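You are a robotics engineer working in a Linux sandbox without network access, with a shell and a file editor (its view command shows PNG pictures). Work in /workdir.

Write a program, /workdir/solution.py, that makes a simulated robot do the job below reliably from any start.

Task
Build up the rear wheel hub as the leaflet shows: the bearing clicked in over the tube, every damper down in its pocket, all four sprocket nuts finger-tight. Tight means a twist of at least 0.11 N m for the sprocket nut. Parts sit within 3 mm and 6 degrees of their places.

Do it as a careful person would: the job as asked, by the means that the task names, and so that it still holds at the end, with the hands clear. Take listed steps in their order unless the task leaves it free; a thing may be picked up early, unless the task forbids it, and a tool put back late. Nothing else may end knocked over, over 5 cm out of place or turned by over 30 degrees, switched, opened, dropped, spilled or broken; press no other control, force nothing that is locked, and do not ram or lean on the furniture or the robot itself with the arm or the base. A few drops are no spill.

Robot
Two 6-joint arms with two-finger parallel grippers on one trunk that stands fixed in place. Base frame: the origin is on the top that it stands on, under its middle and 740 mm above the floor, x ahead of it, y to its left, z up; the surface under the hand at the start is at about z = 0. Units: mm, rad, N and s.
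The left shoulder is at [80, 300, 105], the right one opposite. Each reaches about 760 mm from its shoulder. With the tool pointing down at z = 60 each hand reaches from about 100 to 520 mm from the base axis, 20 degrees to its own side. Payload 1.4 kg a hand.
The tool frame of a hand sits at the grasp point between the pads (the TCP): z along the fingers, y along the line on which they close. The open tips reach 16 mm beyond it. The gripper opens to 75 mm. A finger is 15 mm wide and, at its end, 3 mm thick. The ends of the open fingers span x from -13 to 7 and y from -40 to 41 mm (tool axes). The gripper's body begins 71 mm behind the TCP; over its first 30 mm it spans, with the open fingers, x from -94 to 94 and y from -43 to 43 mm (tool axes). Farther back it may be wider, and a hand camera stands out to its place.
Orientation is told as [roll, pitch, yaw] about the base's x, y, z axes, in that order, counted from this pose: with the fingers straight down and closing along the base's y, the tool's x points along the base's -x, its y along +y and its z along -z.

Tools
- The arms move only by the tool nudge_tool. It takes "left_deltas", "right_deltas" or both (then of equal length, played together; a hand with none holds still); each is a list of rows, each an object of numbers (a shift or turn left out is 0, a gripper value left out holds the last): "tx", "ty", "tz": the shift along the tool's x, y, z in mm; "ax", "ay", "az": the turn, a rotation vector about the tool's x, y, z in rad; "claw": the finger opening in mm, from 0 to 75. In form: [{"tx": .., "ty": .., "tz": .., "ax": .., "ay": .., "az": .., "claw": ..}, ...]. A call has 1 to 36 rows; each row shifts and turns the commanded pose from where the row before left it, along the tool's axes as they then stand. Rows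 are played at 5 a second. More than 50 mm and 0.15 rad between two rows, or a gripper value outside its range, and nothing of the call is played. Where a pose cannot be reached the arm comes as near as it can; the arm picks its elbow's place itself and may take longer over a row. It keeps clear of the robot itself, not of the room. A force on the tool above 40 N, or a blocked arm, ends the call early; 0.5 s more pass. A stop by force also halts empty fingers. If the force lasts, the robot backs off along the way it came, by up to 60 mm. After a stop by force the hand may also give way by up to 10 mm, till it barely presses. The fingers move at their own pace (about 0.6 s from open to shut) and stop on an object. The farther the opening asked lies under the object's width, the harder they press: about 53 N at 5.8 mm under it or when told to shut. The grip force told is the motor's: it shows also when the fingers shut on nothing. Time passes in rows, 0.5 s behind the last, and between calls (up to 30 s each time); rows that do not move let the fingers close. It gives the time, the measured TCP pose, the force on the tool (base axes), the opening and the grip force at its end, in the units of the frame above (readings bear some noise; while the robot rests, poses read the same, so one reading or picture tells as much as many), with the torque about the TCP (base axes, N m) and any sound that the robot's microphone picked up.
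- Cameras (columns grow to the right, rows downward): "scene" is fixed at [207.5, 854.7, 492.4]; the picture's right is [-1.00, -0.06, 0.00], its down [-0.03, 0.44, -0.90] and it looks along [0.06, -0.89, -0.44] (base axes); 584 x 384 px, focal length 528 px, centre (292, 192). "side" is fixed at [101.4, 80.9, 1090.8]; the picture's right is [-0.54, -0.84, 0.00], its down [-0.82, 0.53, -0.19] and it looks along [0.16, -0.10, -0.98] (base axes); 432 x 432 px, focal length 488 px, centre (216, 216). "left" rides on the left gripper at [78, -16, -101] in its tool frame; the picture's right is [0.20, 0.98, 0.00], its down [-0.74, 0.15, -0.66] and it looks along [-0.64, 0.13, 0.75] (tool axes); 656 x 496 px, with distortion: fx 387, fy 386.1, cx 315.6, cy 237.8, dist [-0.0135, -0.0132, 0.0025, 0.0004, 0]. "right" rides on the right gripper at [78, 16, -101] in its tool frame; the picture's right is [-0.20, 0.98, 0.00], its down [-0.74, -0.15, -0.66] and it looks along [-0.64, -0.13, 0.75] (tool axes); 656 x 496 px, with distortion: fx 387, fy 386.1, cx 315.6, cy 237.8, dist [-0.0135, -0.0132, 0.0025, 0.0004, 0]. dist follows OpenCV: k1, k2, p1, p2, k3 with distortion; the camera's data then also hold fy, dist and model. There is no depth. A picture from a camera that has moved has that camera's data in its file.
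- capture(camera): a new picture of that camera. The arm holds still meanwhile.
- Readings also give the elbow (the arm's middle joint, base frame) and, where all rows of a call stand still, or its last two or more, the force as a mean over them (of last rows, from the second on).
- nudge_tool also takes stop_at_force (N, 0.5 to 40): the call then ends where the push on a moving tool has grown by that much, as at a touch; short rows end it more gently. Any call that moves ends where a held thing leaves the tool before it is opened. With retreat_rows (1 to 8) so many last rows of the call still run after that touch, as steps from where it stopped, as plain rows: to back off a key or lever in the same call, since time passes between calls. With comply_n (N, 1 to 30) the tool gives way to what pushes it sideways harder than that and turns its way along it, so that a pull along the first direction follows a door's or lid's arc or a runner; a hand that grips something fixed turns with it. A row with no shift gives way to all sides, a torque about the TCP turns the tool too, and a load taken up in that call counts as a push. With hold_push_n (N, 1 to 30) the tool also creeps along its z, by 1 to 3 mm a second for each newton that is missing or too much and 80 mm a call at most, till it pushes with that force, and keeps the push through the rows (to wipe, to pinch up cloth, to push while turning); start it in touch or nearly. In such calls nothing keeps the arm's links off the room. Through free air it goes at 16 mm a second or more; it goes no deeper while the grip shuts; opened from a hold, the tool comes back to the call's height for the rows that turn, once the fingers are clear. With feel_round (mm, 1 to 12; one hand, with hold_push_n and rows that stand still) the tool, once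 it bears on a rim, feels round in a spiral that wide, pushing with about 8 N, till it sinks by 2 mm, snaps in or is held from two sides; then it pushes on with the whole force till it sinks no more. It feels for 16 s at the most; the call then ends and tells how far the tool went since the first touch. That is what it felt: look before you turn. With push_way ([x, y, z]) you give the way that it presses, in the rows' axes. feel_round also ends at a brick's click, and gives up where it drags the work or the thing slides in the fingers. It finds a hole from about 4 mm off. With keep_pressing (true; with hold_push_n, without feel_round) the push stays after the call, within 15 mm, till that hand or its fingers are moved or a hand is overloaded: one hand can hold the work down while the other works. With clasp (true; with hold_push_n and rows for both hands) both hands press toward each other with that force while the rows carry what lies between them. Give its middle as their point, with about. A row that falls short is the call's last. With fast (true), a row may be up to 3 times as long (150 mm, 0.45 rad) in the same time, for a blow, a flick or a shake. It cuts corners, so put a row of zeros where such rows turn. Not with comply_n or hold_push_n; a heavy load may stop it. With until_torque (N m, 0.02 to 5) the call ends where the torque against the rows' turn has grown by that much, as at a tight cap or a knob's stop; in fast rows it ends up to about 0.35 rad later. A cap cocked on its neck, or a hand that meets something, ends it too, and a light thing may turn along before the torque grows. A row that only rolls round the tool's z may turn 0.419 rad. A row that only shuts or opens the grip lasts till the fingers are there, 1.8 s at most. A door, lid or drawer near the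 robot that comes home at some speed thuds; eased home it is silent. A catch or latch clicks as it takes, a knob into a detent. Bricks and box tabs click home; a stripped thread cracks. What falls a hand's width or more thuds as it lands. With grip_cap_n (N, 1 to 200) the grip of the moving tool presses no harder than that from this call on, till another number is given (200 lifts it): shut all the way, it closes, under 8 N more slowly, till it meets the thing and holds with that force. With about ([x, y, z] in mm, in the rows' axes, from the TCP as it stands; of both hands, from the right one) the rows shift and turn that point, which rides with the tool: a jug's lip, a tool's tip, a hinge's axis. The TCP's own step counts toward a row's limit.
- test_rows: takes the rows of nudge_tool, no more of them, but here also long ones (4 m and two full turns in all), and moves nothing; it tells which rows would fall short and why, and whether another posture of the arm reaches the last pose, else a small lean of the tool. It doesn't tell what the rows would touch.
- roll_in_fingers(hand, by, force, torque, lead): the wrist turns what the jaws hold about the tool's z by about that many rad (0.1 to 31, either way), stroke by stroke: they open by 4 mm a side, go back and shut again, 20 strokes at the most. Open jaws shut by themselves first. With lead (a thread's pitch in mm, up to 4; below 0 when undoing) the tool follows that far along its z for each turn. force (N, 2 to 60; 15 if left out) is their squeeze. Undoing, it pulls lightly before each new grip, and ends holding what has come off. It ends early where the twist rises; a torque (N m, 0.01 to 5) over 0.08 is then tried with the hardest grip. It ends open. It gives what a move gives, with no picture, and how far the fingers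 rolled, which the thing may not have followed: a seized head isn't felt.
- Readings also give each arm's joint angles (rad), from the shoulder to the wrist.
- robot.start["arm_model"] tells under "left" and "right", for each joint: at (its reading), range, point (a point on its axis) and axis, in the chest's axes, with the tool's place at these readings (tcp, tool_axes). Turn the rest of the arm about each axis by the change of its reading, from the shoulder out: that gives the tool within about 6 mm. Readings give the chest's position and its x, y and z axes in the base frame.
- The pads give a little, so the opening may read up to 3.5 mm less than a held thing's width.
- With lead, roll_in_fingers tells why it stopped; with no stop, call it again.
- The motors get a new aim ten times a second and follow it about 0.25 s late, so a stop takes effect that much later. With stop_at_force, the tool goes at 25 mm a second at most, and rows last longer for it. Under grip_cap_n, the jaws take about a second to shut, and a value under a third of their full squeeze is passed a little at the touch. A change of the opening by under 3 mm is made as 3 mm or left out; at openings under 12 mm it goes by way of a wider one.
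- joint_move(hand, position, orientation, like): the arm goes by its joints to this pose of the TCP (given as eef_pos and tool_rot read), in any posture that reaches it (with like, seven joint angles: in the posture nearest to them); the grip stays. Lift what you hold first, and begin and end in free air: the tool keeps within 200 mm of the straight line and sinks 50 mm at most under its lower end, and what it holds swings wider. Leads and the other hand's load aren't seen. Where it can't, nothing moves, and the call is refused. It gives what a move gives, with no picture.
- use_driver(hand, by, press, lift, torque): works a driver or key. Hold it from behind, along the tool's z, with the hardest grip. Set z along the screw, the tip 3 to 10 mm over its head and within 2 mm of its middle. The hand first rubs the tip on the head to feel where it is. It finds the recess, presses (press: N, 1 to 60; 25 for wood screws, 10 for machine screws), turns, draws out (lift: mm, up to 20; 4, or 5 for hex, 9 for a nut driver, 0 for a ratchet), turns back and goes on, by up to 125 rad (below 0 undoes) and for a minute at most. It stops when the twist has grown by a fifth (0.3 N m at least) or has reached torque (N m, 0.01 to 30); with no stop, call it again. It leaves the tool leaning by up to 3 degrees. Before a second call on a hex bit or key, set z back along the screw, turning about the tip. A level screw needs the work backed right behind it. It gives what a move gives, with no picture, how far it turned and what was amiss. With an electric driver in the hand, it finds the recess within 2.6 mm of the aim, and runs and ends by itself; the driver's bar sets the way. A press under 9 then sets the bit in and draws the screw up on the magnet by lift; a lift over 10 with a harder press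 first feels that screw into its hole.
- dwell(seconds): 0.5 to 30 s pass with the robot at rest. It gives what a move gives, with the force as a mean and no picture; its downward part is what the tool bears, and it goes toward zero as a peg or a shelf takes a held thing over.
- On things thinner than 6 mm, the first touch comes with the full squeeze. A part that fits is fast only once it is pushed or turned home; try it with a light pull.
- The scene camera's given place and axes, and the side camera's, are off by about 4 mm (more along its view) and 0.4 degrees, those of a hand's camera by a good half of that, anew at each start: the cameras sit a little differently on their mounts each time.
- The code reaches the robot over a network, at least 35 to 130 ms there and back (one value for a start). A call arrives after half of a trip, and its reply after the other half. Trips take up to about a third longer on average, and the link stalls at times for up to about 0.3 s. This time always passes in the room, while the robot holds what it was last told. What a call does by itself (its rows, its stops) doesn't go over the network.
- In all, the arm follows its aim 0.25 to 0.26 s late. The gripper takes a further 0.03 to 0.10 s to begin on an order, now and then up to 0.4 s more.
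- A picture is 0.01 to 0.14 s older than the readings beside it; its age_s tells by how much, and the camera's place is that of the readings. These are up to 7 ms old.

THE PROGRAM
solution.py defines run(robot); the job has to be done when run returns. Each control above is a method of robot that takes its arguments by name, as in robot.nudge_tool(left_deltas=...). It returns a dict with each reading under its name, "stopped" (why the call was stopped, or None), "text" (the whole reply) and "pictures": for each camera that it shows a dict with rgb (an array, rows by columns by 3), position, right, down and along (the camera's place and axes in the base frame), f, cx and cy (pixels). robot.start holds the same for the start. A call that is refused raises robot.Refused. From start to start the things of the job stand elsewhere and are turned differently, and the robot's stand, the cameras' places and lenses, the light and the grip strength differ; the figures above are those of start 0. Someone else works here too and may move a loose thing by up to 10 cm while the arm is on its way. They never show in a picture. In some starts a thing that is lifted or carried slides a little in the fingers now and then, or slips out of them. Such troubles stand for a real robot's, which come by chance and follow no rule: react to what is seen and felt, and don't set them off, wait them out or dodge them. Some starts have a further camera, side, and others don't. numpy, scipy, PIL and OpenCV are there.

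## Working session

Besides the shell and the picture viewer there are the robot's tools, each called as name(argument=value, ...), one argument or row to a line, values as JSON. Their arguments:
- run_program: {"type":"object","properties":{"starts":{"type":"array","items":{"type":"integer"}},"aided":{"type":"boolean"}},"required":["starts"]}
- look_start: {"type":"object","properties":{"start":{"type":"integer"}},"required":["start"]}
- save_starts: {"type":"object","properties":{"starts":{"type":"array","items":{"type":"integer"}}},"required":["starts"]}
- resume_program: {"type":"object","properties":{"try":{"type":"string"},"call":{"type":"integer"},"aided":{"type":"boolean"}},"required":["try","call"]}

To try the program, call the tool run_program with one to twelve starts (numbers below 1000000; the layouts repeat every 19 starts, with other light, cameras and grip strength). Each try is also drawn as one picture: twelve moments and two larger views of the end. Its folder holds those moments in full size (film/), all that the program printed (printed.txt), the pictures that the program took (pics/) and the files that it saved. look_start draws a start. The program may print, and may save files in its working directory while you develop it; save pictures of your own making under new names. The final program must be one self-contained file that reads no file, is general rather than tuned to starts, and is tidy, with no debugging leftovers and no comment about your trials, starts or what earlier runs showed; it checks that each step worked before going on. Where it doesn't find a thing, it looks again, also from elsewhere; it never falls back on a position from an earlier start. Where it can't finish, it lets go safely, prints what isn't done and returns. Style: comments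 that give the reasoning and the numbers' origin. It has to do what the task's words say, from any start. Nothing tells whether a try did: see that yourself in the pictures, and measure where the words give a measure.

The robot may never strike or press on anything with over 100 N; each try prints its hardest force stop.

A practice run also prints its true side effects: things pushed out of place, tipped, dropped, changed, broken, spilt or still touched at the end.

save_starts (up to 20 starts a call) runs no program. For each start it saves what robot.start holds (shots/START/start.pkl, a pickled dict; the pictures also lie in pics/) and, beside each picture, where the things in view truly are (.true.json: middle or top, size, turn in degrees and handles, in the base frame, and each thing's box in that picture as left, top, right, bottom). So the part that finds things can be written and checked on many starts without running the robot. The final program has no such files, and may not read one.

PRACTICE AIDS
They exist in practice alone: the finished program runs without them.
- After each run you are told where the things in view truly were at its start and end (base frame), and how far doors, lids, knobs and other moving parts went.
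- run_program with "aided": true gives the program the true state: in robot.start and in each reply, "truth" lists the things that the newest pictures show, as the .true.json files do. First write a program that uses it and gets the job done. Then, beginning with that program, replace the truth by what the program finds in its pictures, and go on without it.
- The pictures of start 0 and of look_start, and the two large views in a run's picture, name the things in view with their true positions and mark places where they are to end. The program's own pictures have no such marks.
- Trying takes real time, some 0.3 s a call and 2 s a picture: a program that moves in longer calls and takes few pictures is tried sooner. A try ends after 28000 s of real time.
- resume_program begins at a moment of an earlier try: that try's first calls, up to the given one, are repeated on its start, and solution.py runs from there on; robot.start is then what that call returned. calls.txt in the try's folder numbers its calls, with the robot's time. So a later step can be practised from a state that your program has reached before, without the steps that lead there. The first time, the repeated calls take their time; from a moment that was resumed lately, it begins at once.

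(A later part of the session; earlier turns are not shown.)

```bash
cd /workdir; cat src/50_landmarks.py src/55_parts.py
```

```text
# ---------------------------------------------------------------- the big things, and calibration by them

CELL = 2.0
MAP_X, MAP_Y = np.arange(0, 700, CELL), np.arange(-640, 640, CELL)
LEVEL_SPREAD = [0.004, 0.004, 0.2, 10, 10, 1.0]  # of a thing that stands on a known level
FEET = {HUB: MAT_TOP, CARRIER: BOARD_TOP, SPROCKET: 26.0}  # the sprocket waits on pegs


def map_points(z):
    x, y = np.meshgrid(MAP_X, MAP_Y, indexing="ij")
    return np.stack([x, y, np.full_like(x, z)], -1)


def from_above(view, z):
    """The picture laid out on a level: (colours, which cells it shows)."""
    points = map_points(z)
    shown = view.shows(points[::4, ::4], 3.0).astype(np.uint8)
    shown = cv2.erode(cv2.resize(shown, points.shape[1::-1], interpolation=cv2.INTER_NEAREST), np.ones((5, 5)))
    return view.sample(view.tone, view.pixels(points)), shown > 0


def peaks_of(image, apart, above):
    """The local maxima's (row, column), the highest first."""
    found = np.argwhere((image >= cv2.dilate(image, np.ones((apart, apart)))) & (image > above))
    return found[np.argsort(-image[tuple(found.T)])]


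def levelled(pose, z):
    return shift(pose[0, 3], pose[1, 3], z) @ turn(Z, yaw_of(pose))


def find_fingers(arm, pictures):
    """Where the open fingers truly stand before the camera: (pose in the camera's frame, share of edges found)."""
    shape, views = finger_shape(), [View(picture, arm.mount) for picture in pictures]
    starts = [slid(shape, np.eye(4), view, 24, 1.5, level=False)[1] for view in views]
    fits = [Fit(shape, start, views, [0.004] * 3 + [3] * 3, (5, 3, 2, 2), np.eye(4)) for start in starts[:4]]
    best = max(fits, key=lambda fit: fit.share)
    return inverse(arm.mount) @ best.pose, best.share


def round_centres(view):
    """Pixels that many edges point at from 59 or 23 mm away, as the rims and bosses of the big things do."""
    colours, shown = from_above(view, 55)
    slopes = np.stack([cv2.Sobel(colours.sum(2), -1, *order) / 24 for order in ((0, 1), (1, 0))], -1)
    strength = np.linalg.norm(slopes, axis=2) * shown
    cells = np.argwhere(strength > 0.015)
    ways, weights = unit(slopes[tuple(cells.T)]), np.minimum(strength[tuple(cells.T)], 0.04)
    votes = np.zeros(shown.shape, np.float32)
    for radius, worth in ((59, 1.0), (-59, 1.0), (23, 2.0), (-23, 2.0)):
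        at = np.clip(np.rint(cells + ways * radius / CELL).astype(int), 0, np.array(shown.shape) - 1)
        np.add.at(votes, tuple(at.T), worth * weights)
    votes = cv2.GaussianBlur(votes, (0, 0), 1.5) - cv2.GaussianBlur(votes, (0, 0), 6)
    points = [map_points(55)[tuple(cell)] for cell in peaks_of(votes, 25, 0.06)]
    return [view.pixels(point) for point in points if 120 < point[0] < 520][:3]


def fit_big(kind, view, pixel, rough):
    """The best fit of a big thing whose top's middle shows at this pixel. rough: the camera isn't calibrated."""
    guesses = []
    for lift in (-16, 0, 16) if rough else (0,):
        middle = view.on_level(pixel, FEET[kind] + lift + 0.9 * kind.height)[0]
        stand = shift(middle[0], middle[1], FEET[kind] + lift)
        stand = slid(kind.shape, stand, view, 14, 2)[1]
        guesses.append(max((slid(kind.shape, stand @ turn(Z, yaw), view, 4, 2) for yaw in np.arange(0, 90, 7.5) * DEG),
                           key=lambda guess: guess[0]))
    spread = [0.06, 0.06, 0.1, 20, 20, 20] if rough else LEVEL_SPREAD
    return max((Fit(kind.shape, pose, [view], spread, (6, 5, 4, 3, 2, 2)) for _, pose in guesses), key=lambda fit: fit.count)


def convincing(fit):
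    return fit.share > 0.55 and fit.count > 0.35 * len(fit.shape.edges)


def big_things_in(view, kinds, rough):
    for pixel in round_centres(view):
        for kind in kinds:
            fit = fit_big(kind, view, pixel, rough)
            if convincing(fit):
                yield kind, fit
                break


def best_rectangle(votes, depth, width):
    """Where a rectangle that lies about square to the base covers the most votes: (their mean, its pose)."""
    tried = []
    for yaw in np.arange(-12, 12.1, 0.5):
        turning = cv2.getRotationMatrix2D((len(MAP_Y) / 2, len(MAP_X) / 2), -yaw, 1)
        turned = cv2.warpAffine(votes.astype(np.float32), turning, votes.shape[::-1])
        _, best, _, cell = cv2.minMaxLoc(cv2.blur(turned, (int(width / CELL), int(depth / CELL)), borderType=cv2.BORDER_CONSTANT))
        column, row = cv2.invertAffineTransform(turning) @ [*cell, 1]
        tried.append((best, MAP_X[0] + row * CELL, MAP_Y[0] + column * CELL, yaw))
    best, x, y, yaw = max(tried)
    return best, shift(x, y) @ turn(Z, yaw * DEG)


def find_board(views):
    """The board is where the picture is redder than green; the table is the other way round."""
    maps = [from_above(view, BOARD_TOP) for view in views]
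    wood = sum(shown * np.clip(40 * (colours[..., 0] - colours[..., 1]), -1, 1) for colours, shown in maps)
    share, pose = best_rectangle(np.clip(wood, -1, 1), *2 * BOARD_HALF)
    return Thing(BOARD, pose) if share > 0.25 else None


def beyond_board(board, points):
    """How far points lie outside the board's edges; below zero they are over it."""
    return (np.abs(apply(inverse(board.pose), points)[..., :2]) - BOARD_HALF).max(-1)


def find_leaflet(views, board):
    """Paper holds more blue than wood and table do. The leaflet's foot is where a strip of it begins."""
    outside, paper = beyond_board(board, map_points(0)), np.zeros((len(MAP_X), len(MAP_Y)))
    for view in views:
        colours, shown = from_above(view, 0)
        wood = colours[shown & (outside < -10), 2]
        if len(wood) > 300:
            paper += shown * np.clip(8 * (colours[..., 2] / np.median(wood) - 1.1), -1, 1)
    paper = np.clip(paper, -1, 1)
    share, pose = best_rectangle((paper - np.roll(paper, 7, 0)) / 2 * (outside > 0), 7 * CELL, 2 * LEAFLET_HALF)
    return Thing(LEAFLET, pose @ shift(-7 * CELL)) if share > 0.3 else None


def sight(calibration, views, landmarks, reach, blur=1.0):
    """Adds the sightings of landmarks that are known to within reach pixels."""
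    for view in views:
        for landmark in landmarks:
            view.behind([other for other in landmarks if other is not landmark and other.kind is not BOARD])
            shape, pose = landmark.kind.shape, landmark.pose
            if reach > 4 and landmark.kind is not BOARD:
                pose = slid(shape, pose, view, reach, 1.5)[1]
            rounds = (reach, 0.6 * reach, 3, 2, 2) if landmark.kind is BOARD else (4, 3, 2, 2)
            fit = Fit(shape, pose, [view], [0.02] * 3 + [10] * 3, rounds)
            if fit.share > 0.5 and fit.count > (12 if landmark.kind is BOARD else 30):
                calibration.add(view, landmark, fit, blur)


def calibrate(calibration, views):
    """Finds the board and the big things, and the arms' errors along with them. Returns them by kind."""
    sightings = [(kind, fit, view) for view in views for kind, fit in big_things_in(view.behind([]), FEET, True)]
    landmarks = {}
    for kind, fit, view in sorted(sightings, key=lambda sighting: -sighting[1].count):
        landmark = landmarks.setdefault(kind, Thing(kind, levelled(fit.pose, FEET[kind])))
        fit = aligned(fit, landmark)
        calibration.add(view, landmark, fit, 3.0)
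    note("first sightings", [(kind.name, view.arm.name[0], round(fit.share, 2)) for kind, fit, view in sightings])
    if not landmarks:
        return landmarks
    calibration.solve()
    board = find_board([view.behind([]) for view in views])
    if board:
        landmarks[BOARD] = board
    for reach, blur in ((20, 3.0), (8, 1.5), (3, 1.0)):
        calibration.sightings.clear()
        sight(calibration, views, list(landmarks.values()), reach, blur)
        misfits = calibration.solve()
        note("sightings", len(misfits), "misfit", np.median(misfits).round(1), misfits.max().round(1))
    return landmarks


def aligned(fit, thing):
    """The fit, turned by the thing's symmetry to lie nearest to its known pose."""
    period = 2 * np.pi / thing.kind.folds
    offset = yaw_of(inverse(thing.pose) @ fit.pose)
    fit.pose = fit.pose @ turn(Z, wrap(offset, period) - offset)
    return fit
# ---------------------------------------------------------------- finding the small parts

# How each kind can rest on a flat top: (turn from upright, yaws that look different in degrees).
ALL_ROUND, HALF_ROUND = range(0, 360, 15), range(0, 180, 15)
ON_SIDE, ON_HEAD = turn(Y, 90 * DEG), turn(X, np.pi)
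NUT_ON_SIDE = turn(Y, 100 * DEG) @ turn(Z, 30 * DEG)  # on its flange and one flat's upper edge
RESTS = {
    TUBE: [(np.eye(4), [0]), (ON_SIDE, HALF_ROUND)],
    COLLAR: [(np.eye(4), [0]), (ON_SIDE, HALF_ROUND)],
    BEARING: [(np.eye(4), [0]), (ON_SIDE, HALF_ROUND)],
    NUT: [(np.eye(4), [0, 15, 30, 45]), (NUT_ON_SIDE, ALL_ROUND), (ON_HEAD, [0, 30])],
    DAMPER: [(np.eye(4), ALL_ROUND), (ON_HEAD, ALL_ROUND), (ON_SIDE, ALL_ROUND), (inverse(ON_SIDE), ALL_ROUND)],
}
LEAST_EDGE = {TUBE: 10, COLLAR: 12, BEARING: 20, NUT: 5, DAMPER: 18}  # mm; about a third of what a clear view gives


def set_on(kind, attitude, x, y, level):
    """The pose of a thing turned so, with its middle over (x, y) and its lowest point on the level."""
    middle = apply(attitude, kind.middle)
    return shift(x - middle[0], y - middle[1], level - apply(attitude, kind.points)[:, 2].min()) @ attitude


def over_board(board, point):
    """How far the point lies inside the board's nearest edge, and the way out over that edge."""
    local = apply(inverse(board.pose), point)[:2]
    axis = np.argmin(BOARD_HALF - np.abs(local))
    return (BOARD_HALF - np.abs(local))[axis], board.pose[:3, axis] * np.sign(local[axis])


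def guesses_at(kind, view, pixel, board, rare):
    """The poses that a thing may have whose middle shows at this pixel: (pose, whether it rests flat)."""
    inside, outward = over_board(board, view.on_level(pixel, 15)[0])
    levels = [level for level, fits in ((BOARD_TOP, inside > -8), (0.0, inside < 3)) if fits]
    rests = RESTS[kind][:1] if kind in (BEARING, DAMPER) and not rare else RESTS[kind]
    guesses = [(turn(Z, yaw * DEG) @ rest, level, True) for rest, yaws in rests for yaw in yaws for level in levels]
    if kind in (BEARING, DAMPER) and -32 < inside < 6:
        leans = [turn(np.cross(Z, outward), lean * DEG) for lean in (20, 35, 50)]
        guesses += [(lean @ turn(Z, yaw * DEG), 0.0, False) for lean in leans for yaw in RESTS[kind][0][1]]
    for attitude, level, flat in guesses:
        height = apply(set_on(kind, attitude, 0, 0, level), kind.middle)[2]
        yield set_on(kind, attitude, *view.on_level(pixel, height)[0, :2], level), flat


def evidence(shape, pose, view):
    """How much edge a pose explains: pixels of it that show, less pixels that are missing. Also the mean contrast."""
    edges = carried(pose, view.edges_of(shape, pose))
    if len(edges) < 8:
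        return 0.0, 0.0
    pixels, normals, polar = view.trace(edges)
    slope = view.contrast(pixels[:, None] + normals[:, None] * np.array([-2.0, 0.0, 2.0])[:, None], normals, polar)
    # A soft slope, as of a shadow or a stain, is no edge.
    sharp = np.maximum(slope[:, 1] - 0.8 * np.minimum(slope[:, 0], slope[:, 2]), 0)
    shown = sharp / (sharp + 1.2 * view.faint)
    apart = np.linalg.norm(pixels[:, None] - pixels, axis=2)
    lengths = 8 / np.maximum(1 - apart / 8, 0).sum(1)
    return float(lengths @ (shown - 0.4)), float(lengths @ shown / lengths.sum())


def tones_of(kind, pose, view):
    """The colours on a thing, and those around it."""
    eye = apply(inverse(pose), place(view.pose))
    across = unit(np.cross(kind.middle - eye, [0.3, 0.2, 1]))
    steps = np.linspace(-1, 1, 15) * (np.linalg.norm(kind.points - kind.middle, axis=1).max() + 9)
    grid = kind.middle + steps[:, None, None] * across + steps[:, None] * unit(np.cross(across, kind.middle - eye))
    grid = grid.reshape(-1, 3)
    colours = view.sample(view.tone, view.pixels(apply(pose, grid))[None])[0]
    shown = view.shows(apply(pose, grid))
    on, near = (covers(kind.bulk, eye, grid, grown, True) for grown in (-1.0, 4.0))
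    return colours[on & shown], colours[~near & shown]


def looks_like(kind, pose, view):
    on, around = tones_of(kind, pose, view)
    if len(on) < 4 or len(around) < 10:
        return False
    brightness = on.mean(1) / np.percentile(around.mean(1), 60)
    orange = (on[:, 0] > 1.2 * on[:, 1]) & (on[:, 1] > 1.15 * on[:, 2])
    if kind.shape.dark:
        return np.percentile(brightness, 75) < 0.92 and orange.mean() < 0.05
    return orange.mean() > 0.08 if kind is BEARING else orange.mean() < 0.05 and np.percentile(brightness, 90) > 0.7


def resting_spread(flat):
    return [0.01, 0.01, 0.2, 10, 10, 1.0] if flat else [0.15, 0.15, 0.2, 10, 10, 2.5]


class Sighting(Thing):
    """A guess, fitted to some views and weighed. The first view is the one in which it was spotted."""

    def __init__(self, kind, pose, flat, views):
        super().__init__(kind, Fit(kind.shape, pose, views, resting_spread(flat), (4, 3, 2, 2)).pose)
        self.flat, self.views = flat, views
        scores, contrasts = zip(*(evidence(kind.shape, self.pose, view) for view in views))
        self.score, self.contrast = np.mean(scores), np.mean([contrast for contrast in contrasts if contrast] or [0])
        # The score counts pixels; as millimetres of edge it can be held against the part's size.
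        scale = np.mean([view.focal[0] / np.linalg.norm(self.middle - place(view.pose)) for view in views])
        self.sure = self.contrast > 0.55 and self.score > LEAST_EDGE[kind] * scale and looks_like(kind, self.pose, views[0])


def clear_views(views, point, radius):
    """The views that show all around a point, the nearest and steepest first."""
    ring = np.vstack([point + ring_points(radius, 0, 8), point])
    clear = [view for view in views if view.shows(ring).all()]
    return sorted(clear, key=lambda view: np.linalg.norm(place(view.pose) - point) ** 2 / (view.pose[2, 3] - point[2]))


def sightings_at(view, pixel, kinds, board, rare):
    """The likeliest few of all that may lie near a pixel."""
    scale = view.focal[0] / np.linalg.norm(view.on_level(pixel, 15)[0] - place(view.pose))
    sightings = []
    for kind in kinds:
        reach = {DAMPER: 22, TUBE: 18, BEARING: 12}.get(kind, 8) * scale
        slides = []
        for pose, flat in guesses_at(kind, view, pixel, board, rare):
            pose = slid(kind.shape, pose, view, reach, max(1.5, reach / 12))[1]
            pose = slid(kind.shape, pose, view, 2, 1)[1]
            slides.append((evidence(kind.shape, pose, view)[0], pose, flat))
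        slides.sort(key=lambda slide: -slide[0])
        sightings += [Sighting(kind, pose, flat, [view]) for _, pose, flat in slides[:5]]
    return sorted((one for one in sightings if looks_like(one.kind, one.pose, view)), key=lambda one: -one.score)[:5]


def part_at(view, pixel, kinds, board, others=(), rare=False):
    """The likeliest part at a pixel, or None. Other views have their say where they show the place."""
    guesses = sightings_at(view, pixel, kinds, board, rare)
    if not guesses or guesses[0].contrast < 0.45:
        return None
    views = [view] + clear_views([other for other in others if other is not view], guesses[0].middle, 14)[:2]
    sightings = [Sighting(one.kind, one.pose, one.flat, views) for one in guesses]
    for again in views[::-1]:
        best = max(sightings, key=lambda one: one.score)
        if not 0.45 < best.contrast < 0.7:
            break
        guesses = sightings_at(again, again.pixels(best.middle), kinds, board, rare)
        sightings += [Sighting(one.kind, one.pose, one.flat, views) for one in guesses]
    best = max(sightings, key=lambda one: one.score)
    note("   at", view.on_level(pixel, 15)[0], len(views), len(sightings), best.kind.name, int(tilt_of(best.pose) / DEG), int(best.score), round(best.contrast, 2), best.sure)
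    return best if best.sure else None


def odd_spots(view, board, mat):
    """Where the picture stands out from the board, the mat or the table: (how much, point, how much darker)."""
    colours, shown = from_above(view, BOARD_TOP)
    points, logs = map_points(BOARD_TOP), np.log(np.maximum(colours, 0.1))
    parts = np.stack([logs.mean(2), 3 * (logs[..., 0] - logs[..., 1]), 3 * (logs[..., 1] - logs[..., 2])], -1).astype(np.float32)
    off_board = beyond_board(board, points)
    off_mat = np.abs(apply(inverse(mat), points)[..., :2]).max(-1) - MAT_HALF
    odd = np.zeros_like(parts)
    for ground in ((off_board < -1.5) & (off_mat > 3), off_mat < -3, (off_board > 1.5) & (off_board < 170)):
        weight = ground & shown
        if weight.sum() > 200:
            usual = np.median(parts[weight], axis=0)
            plain = (weight & (np.linalg.norm(parts - usual, axis=2) < 0.3)).astype(np.float32)[..., None]
            smooth = cv2.blur(parts * plain, (31, 31)) + 0.02 * usual
            odd[weight] = (parts - smooth / (cv2.blur(plain, (31, 31))[..., None] + 0.02))[weight]
    size = cv2.GaussianBlur(np.linalg.norm(odd, axis=2), (0, 0), 2.0)
    darkness = cv2.GaussianBlur(-odd[..., 0], (0, 0), 2.0)
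    # No part fills two fifths of a square of 100 mm; cloth and the table's edge do.
    crowded = cv2.blur((size > 0.2).astype(np.float32), (51, 51)) > 0.4 * cv2.blur(shown.astype(np.float32), (51, 51))
    return [(size[cell], points[cell], darkness[cell]) for cell in map(tuple, peaks_of(size, 9, 0.2)) if not crowded[cell]]


def overlap(thing, other):
    return any(solid.distance(apply(inverse(a.pose), np.vstack([apply(b.pose, b.kind.points), b.middle]))).min() < -1.5
               for a, b in ((thing, other), (other, thing)) for solid in a.kind.bulk)


def find_parts(views, board, mat, known, missing, rare=False):
    """Tries the odd spots of these views, the plainest first, until a part for each of the missing kinds is found.

    A faint sighting may be a shadow or a corner of something else, so it counts only after all the clear ones.
    """
    missing, found, faint, spots, tried = list(missing), [], [], [], []

    def accept(part):
        if part.kind in missing and not any(overlap(part, other) for other in found):
            found.append(part)
            missing.remove(part.kind)

    for view in views:
        for size, point, darkness in odd_spots(view.behind(known), board, mat):
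            room = view.shows(point + ring_points(28, 0, 8)).mean()
            spots.append((min(size, 0.6) * room ** 2 / np.linalg.norm(place(view.pose) - point), view, point, darkness))
    for _, view, point, darkness in sorted(spots, key=lambda spot: -spot[0]):
        kinds = [kind for kind in RESTS if kind in missing and (darkness > 0.2 or not kind.shape.dark)]
        if not kinds or sum(np.linalg.norm(point - other) < 18 for other in tried) > 1:
            continue
        if view.behind(known + found + [part for part in faint if len(part.views) > 2]).shows(point[None], 6.0, True)[0]:
            tried.append(point)
            part = part_at(view, view.pixels(point), kinds, board, [other.behind(known + found) for other in views], rare)
            if part and part.contrast > 0.66 and part.score > 15:
                accept(part)
            elif part:
                faint.append(part)
    for part in sorted(faint, key=lambda part: -(part.contrast - 0.5) * np.sqrt(len(part.views) * part.score)):
        accept(part)
    return found
```

```bash
cd /workdir; cat src/60_room.py src/65_plans.py
```

```text
# ---------------------------------------------------------------- keeping clear of things

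FAR = 45.0  # gaps beyond this aren't told apart
TRAVEL_GAP = 18.0  # the arm cuts corners and sags by about a centimetre
TRAVEL_FLOOR = 42.0  # with that gap, above the tallest loose part, wherever someone may have put it


def lifted(q, angle):
    """The arm swung up about its shoulder. That works where the wrist's limit keeps a level hand from rising."""
    return np.maximum(q - angle * np.eye(6)[1], [-9, -1.0, -9, -9, -9, -9])


class Room:
    """All that is known to stand on the table."""

    def __init__(self):
        self.things = [Thing(STAND, np.eye(4))]

    def besides(self, *these):
        return [thing for thing in self.things if thing not in these]

    def gaps(self, points, without=(), floor=0.0):
        flat = points.reshape(-1, 3)
        gaps = np.minimum(flat[:, 2] - floor, 2 * FAR)
        for thing in self.besides(*without):
            corners = apply(thing.pose, thing.kind.points)
            near = np.flatnonzero(((flat > corners.min(0) - 2 * FAR) & (flat < corners.max(0) + 2 * FAR)).all(1))
            local = apply(inverse(thing.pose), flat[near])
            for solid in thing.kind.bulk:
                close = np.linalg.norm(local - solid.middle, axis=1) - solid.radius < gaps[near]
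                gaps[near[close]] = np.minimum(gaps[near[close]], solid.distance(local[close]))
        return gaps.reshape(points.shape[:-1])

    def clearance(self, arm, q, opening, without=(), load=None, floor=0.0):
        """The least gap of the hand, the forearm and a load's points, for each set of joint angles."""
        points = hand_points(arm.side, opening)
        # The form is known less well far from the tips: 4 mm less at 100 mm.
        radii = 0.04 * (TIP - points[:, 2])
        points, radii = np.vstack([points, [-WRIST_TO_TCP[0], 0, -120]]), np.r_[radii, 36]
        if load is not None:
            points, radii = np.vstack([points, load]), np.r_[radii, np.zeros(len(load))]
        _, elbow, pitch, wrist = np.moveaxis(arm.links(q), -2, 0)
        links = np.stack([elbow, (elbow + pitch) / 2, pitch, wrist], -2)
        gaps = self.gaps(np.concatenate([apply(arm.tool_at(q), points), links], -2), without, floor)
        return np.minimum(gaps - np.r_[radii, 55, 45, 50, 55], FAR).min(-1)

    def routes(self, arm, goal, opening):
        """Ways by the joints from the arm's present goal to another, the clear and short ones first."""
        load = apply(arm.hold, arm.held.kind.points) if arm.held else None
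        start, tight = arm.goal, []
        ways = [[goal]] + [[lifted(start, up), lifted(goal, down), goal] for up, down in SWINGS]
        ways += [[lifted(start, 0.3), np.r_[start[0], HIGH, start[4:]], np.r_[goal[0], HIGH, goal[4:]], lifted(goal, 0.3), goal]]
        for corners in ways:
            path = np.vstack([start, arm.filled(corners, 14.0)])
            gaps = self.clearance(arm, path, opening, [arm.held], load, TRAVEL_FLOOR)
            along = np.r_[0, np.cumsum(np.linalg.norm(np.diff(place(forward(arm.side, path)), axis=0), axis=1))]
            # Both ends may be tight, but the way has to open out from them.
            needed = np.minimum(np.minimum(gaps[0] + 0.15 * along, gaps[-1] + 0.15 * (along[-1] - along)) - 2, TRAVEL_GAP)
            if (gaps >= needed).all():
                yield corners
            else:
                tight.append(((needed - gaps).max(), len(tight), corners))
        yield from (corners for lack, _, corners in sorted(tight) if lack < 10)


SWINGS = sorted(((up, down) for up in (0, 0.12, 0.25, 0.45) for down in (0, 0.12, 0.25, 0.45) if up + down), key=sum)
HIGH = [-0.45, 1.8, 1.35]  # shoulder, elbow and wrist with the tips some 220 mm up
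# ---------------------------------------------------------------- how to hold a part

class Grip:
    """A way to hold a part, in the part's frame.

    The fingers close on point, along the y axis turned by yaw, and their tips reach overlap beyond it.
    The tool leans by lean about that closing line. slack is how much wider than width they come down.
    """

    def __init__(self, point, yaw, overlap, lean, width, slack=12.0, cost=0.0):
        self.lean, self.width, self.opening = lean * DEG, width, min(width + slack, OPEN)
        self.closing = turn(Z, yaw * DEG)[:3, 1]
        self.cost = cost + (lean / 16) ** 2
        # The pad's middle moves toward -x as the fin widens.
        self.tool = shift(*point) @ turn(Z, yaw * DEG) @ TOOL_DOWN @ turn(Y, self.lean) @ shift(0.3 * overlap - 0.5, 0, overlap - TIP)


def leans(most, step=8):
    return range(-most, most + 1, step)


def damper_grips(height, overlap, leans):
    """Across one block from its inner face to its rim, or along it from the slot to its end."""
    across = [Grip((37.9, 12.8 * side, height), 103 * side + half, overlap, lean, 31.7)
              for side in (1, -1) for half in (0, 180) for lean in leans]
    along = [Grip((41.5, 21.5 * side, height), half, overlap, lean, 31.0, 7.0, 1.5)
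             for side in (1, -1) for half in (0, 180) for lean in leans]
    return across + along


# Grips that leave a part's lower end free to enter its seat.
FINE_GRIPS = {
    TUBE: [Grip((0, 0, 38), 0, 5, lean, 19.0) for lean in leans(24)],
    BEARING: [Grip((0, 0, 10), 0, 2.5, lean, 36.6) for lean in leans(16)],
    DAMPER: damper_grips(15, 4, leans(24)),
    CARRIER: [Grip((0, 0, 30), 0, 4, lean, 50.0) for lean in leans(16, 4)],
    # Through two neighbouring lightening holes, whose nearest edges are 44.6 mm apart.
    SPROCKET: [Grip((24.05, 24.05, 3), 45 + half, 2.5, lean, 48.0, 15.0) for half in (0, 180) for lean in leans(8, 4)],
    NUT: [Grip((0, 0, 8.5), 0, 4, lean, 12.8) for lean in leans(16)],
    COLLAR: [Grip((0, 0, 20), 0, 4, lean, 21.7) for lean in leans(24)],
}
# Grips from any side, to stand up a part that lies.
ANY_LEAN = range(-180, 180, 6)
ROUGH_GRIPS = {
    TUBE: [Grip((0, 0, 28), 0, 3.5, lean, 19.0) for lean in ANY_LEAN],
    BEARING: [Grip((0, 0, 6), 0, 2.5, lean, 36.6) for lean in ANY_LEAN],
    DAMPER: damper_grips(11, 4, range(-180, 180, 15)),
    NUT: [Grip((0, 0, 7.5), yaw, 2, lean, width) for yaw, width in ((0, 12.8), (30, 14.7)) for lean in ANY_LEAN],
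    COLLAR: [Grip((0, 0, 14), 0, 3.5, lean, 21.7) for lean in ANY_LEAN],
}
HOVER = 42.0  # how far back along the tool a part is looked at before it is taken
OVER_MOUTH = 8.0  # how far above its seat's mouth a part has to go straight


def symmetries(kind):
    count = kind.folds or 24
    turns = turn(Z, np.arange(count) * 2 * np.pi / count)
    return np.vstack([turns, turns @ shift(z=kind.height) @ ON_HEAD]) if kind in (TUBE, BEARING, COLLAR) else turns


class Seat:
    """Where a part goes. mouths: its poses in the base's frame as it is about to enter; any of them will do.

    entry: how deep it is taken in the fingers. depth: how deep it ends. twist: how far it may be turned to find its way.
    """

    def __init__(self, base, mouths, entry, depth, twist):
        self.base, self.mouths, self.entry, self.depth, self.twist = base, np.array(mouths), entry, depth, twist * DEG


class Plan:
    """An arm takes a part with a grip, and brings it to end: a mouth of its seat, or a pose on the table."""

    def __init__(self, cost, arm, grip, symmetry, end, seat=None):
        self.cost, self.arm, self.grip, self.symmetry, self.end, self.seat = cost, arm, grip, symmetry, end, seat


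class Planner:
    def __init__(self, room, arms):
        self.room, self.arms = room, arms

    def ease(self, arm, stages, opening, without):
        """A cost for passing through tool poses (stages, options): infinite if out of reach or too near a thing."""
        costs = np.full(stages.shape[1], np.inf)
        # Steeper than 70 degrees the gripper's body would meet the table anyway.
        able = np.flatnonzero(stages[0, :, 2, 2] < -0.34)
        if len(able):
            q = arm.joints_for(stages[:, able])
            room = joint_room(q).min(0)
            able, q, room = able[room > 0.04], q[:, room > 0.04], room[room > 0.04]
        if len(able):
            gaps = self.room.clearance(arm, q, opening, without)
            cost = 0.1 / room + 2 / np.maximum(gaps[0], 0.1) + 8 / np.maximum(gaps[-1], 0.1) + 0.05 * q[0, :, 5] ** 2
            costs[able] = np.where(gaps.min(0) > 0.8, cost, np.inf)
        return costs

    def taking(self, arm, grip, poses, part):
        tools = poses @ grip.tool
        costs = self.ease(arm, tools @ shift(z=[[0], [-12], [-HOVER]]), grip.opening, [part])
        # Fingers that close on a slope shove the part before they hold it.
        return costs + 3 * tools[:, 2, 1] ** 2 + 2 * tools[:, 2, 0] ** 2

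    def seating(self, arm, grip, seat, part):
        tools = seat.base.pose @ seat.mouths @ grip.tool
        return self.ease(arm, shift(z=[[-seat.entry], [OVER_MOUTH]]) @ tools, grip.width + 5, [part]) + grip.cost

    def direct(self, part, seat):
        """The plans that bring a part to its seat in one go, the best first."""
        plans, turns = [], symmetries(part.kind)
        for arm in self.arms:
            for grip in FINE_GRIPS[part.kind]:
                ends = self.seating(arm, grip, seat, part)
                if np.isfinite(ends.min()):
                    costs = self.taking(arm, grip, part.pose @ turns, part) + ends.min()
                    plans += [Plan(costs[k], arm, grip, turns[k], seat.mouths[ends.argmin()], seat) for k in np.argsort(costs)[:2]]
        return sorted((plan for plan in plans if np.isfinite(plan.cost)), key=lambda plan: plan.cost)

    def free_spots(self, part, board):
        """Level places between the arms with room for a hand around the part, the roomiest first."""
        spots = np.array([[x, y, 0.0] for x in range(150, 461, 20) for y in range(-220, 281, 20)])
        outside, radius = beyond_board(board, spots), np.linalg.norm(part.kind.points[:, :2] - part.kind.middle[:2], axis=1).max()
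        spots[:, 2] = np.where(outside < 0, BOARD_TOP, 0)
        free = np.minimum(self.room.gaps(spots + [0, 0, 8], [part, board], -100), np.abs(outside) + 25) - radius
        merit = np.minimum(free, 45) - 0.08 * np.max([np.linalg.norm(spots - arm_base(side), axis=1) for side in (1, -1)], 0)
        chosen = []
        for spot in spots[[k for k in np.argsort(-merit) if free[k] > 26]]:
            if all(np.linalg.norm(spot - other) > 50 for other in chosen):
                chosen.append(spot)
        return chosen[:7]

    def relayed(self, part, seat, board):
        """The plans that put a part down elsewhere, more upright or within reach of the other arm."""
        kind, turns, yaws = part.kind, symmetries(part.kind), turn(Z, np.arange(24) * 15 * DEG)
        lying = min(tilt_of(part.pose @ turns)) > 60 * DEG
        takes = []
        for arm in self.arms:
            own = []
            for grip in (ROUGH_GRIPS if lying else FINE_GRIPS)[kind]:
                costs = self.taking(arm, grip, part.pose @ turns, part)
                own.append((costs.min() + grip.cost * (0.25 if lying else 0.5), len(own), arm, grip, turns[costs.argmin()]))
            takes += [take for take in sorted(own)[:4] if np.isfinite(take[0])]
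        seatings = [(arm, grip, self.seating(arm, grip, seat, part).min()) for arm in self.arms for grip in FINE_GRIPS[kind]]
        seatings = sorted((one for one in seatings if np.isfinite(one[2])), key=lambda one: one[2])[:6]
        plans = []
        for spot in self.free_spots(part, board):
            upright = np.array([set_on(kind, yaw, *spot) for yaw in yaws])
            onward = np.min([self.taking(arm, grip, upright, part) + cost for arm, grip, cost in seatings] + [np.full(24, 30.0)], 0)
            if kind is not DAMPER:
                onward[:] = np.sort(onward)[4]
            for cost, _, arm, grip, symmetry in takes:
                # What is left of the tilt, the part makes up by itself as it is let go.
                for left in (0, 10, 20, 30, 45, 70, 90, 110) if lying else (0,):
                    attitudes = yaws @ turn(grip.closing, -np.sign(grip.lean) * left * DEG)
                    ends = np.array([set_on(kind, attitude, spot[0], spot[1], spot[2] + 0.5) for attitude in attitudes])
                    costs = self.ease(arm, shift(z=[[0], [25]]) @ ends @ grip.tool, grip.opening, [part]) + onward
                    if np.isfinite(costs.min()):
                        plans.append(Plan(cost + costs.min() + left / 5, arm, grip, symmetry, ends[costs.argmin()]))
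                        break
        return sorted(plans, key=lambda plan: plan.cost)
```

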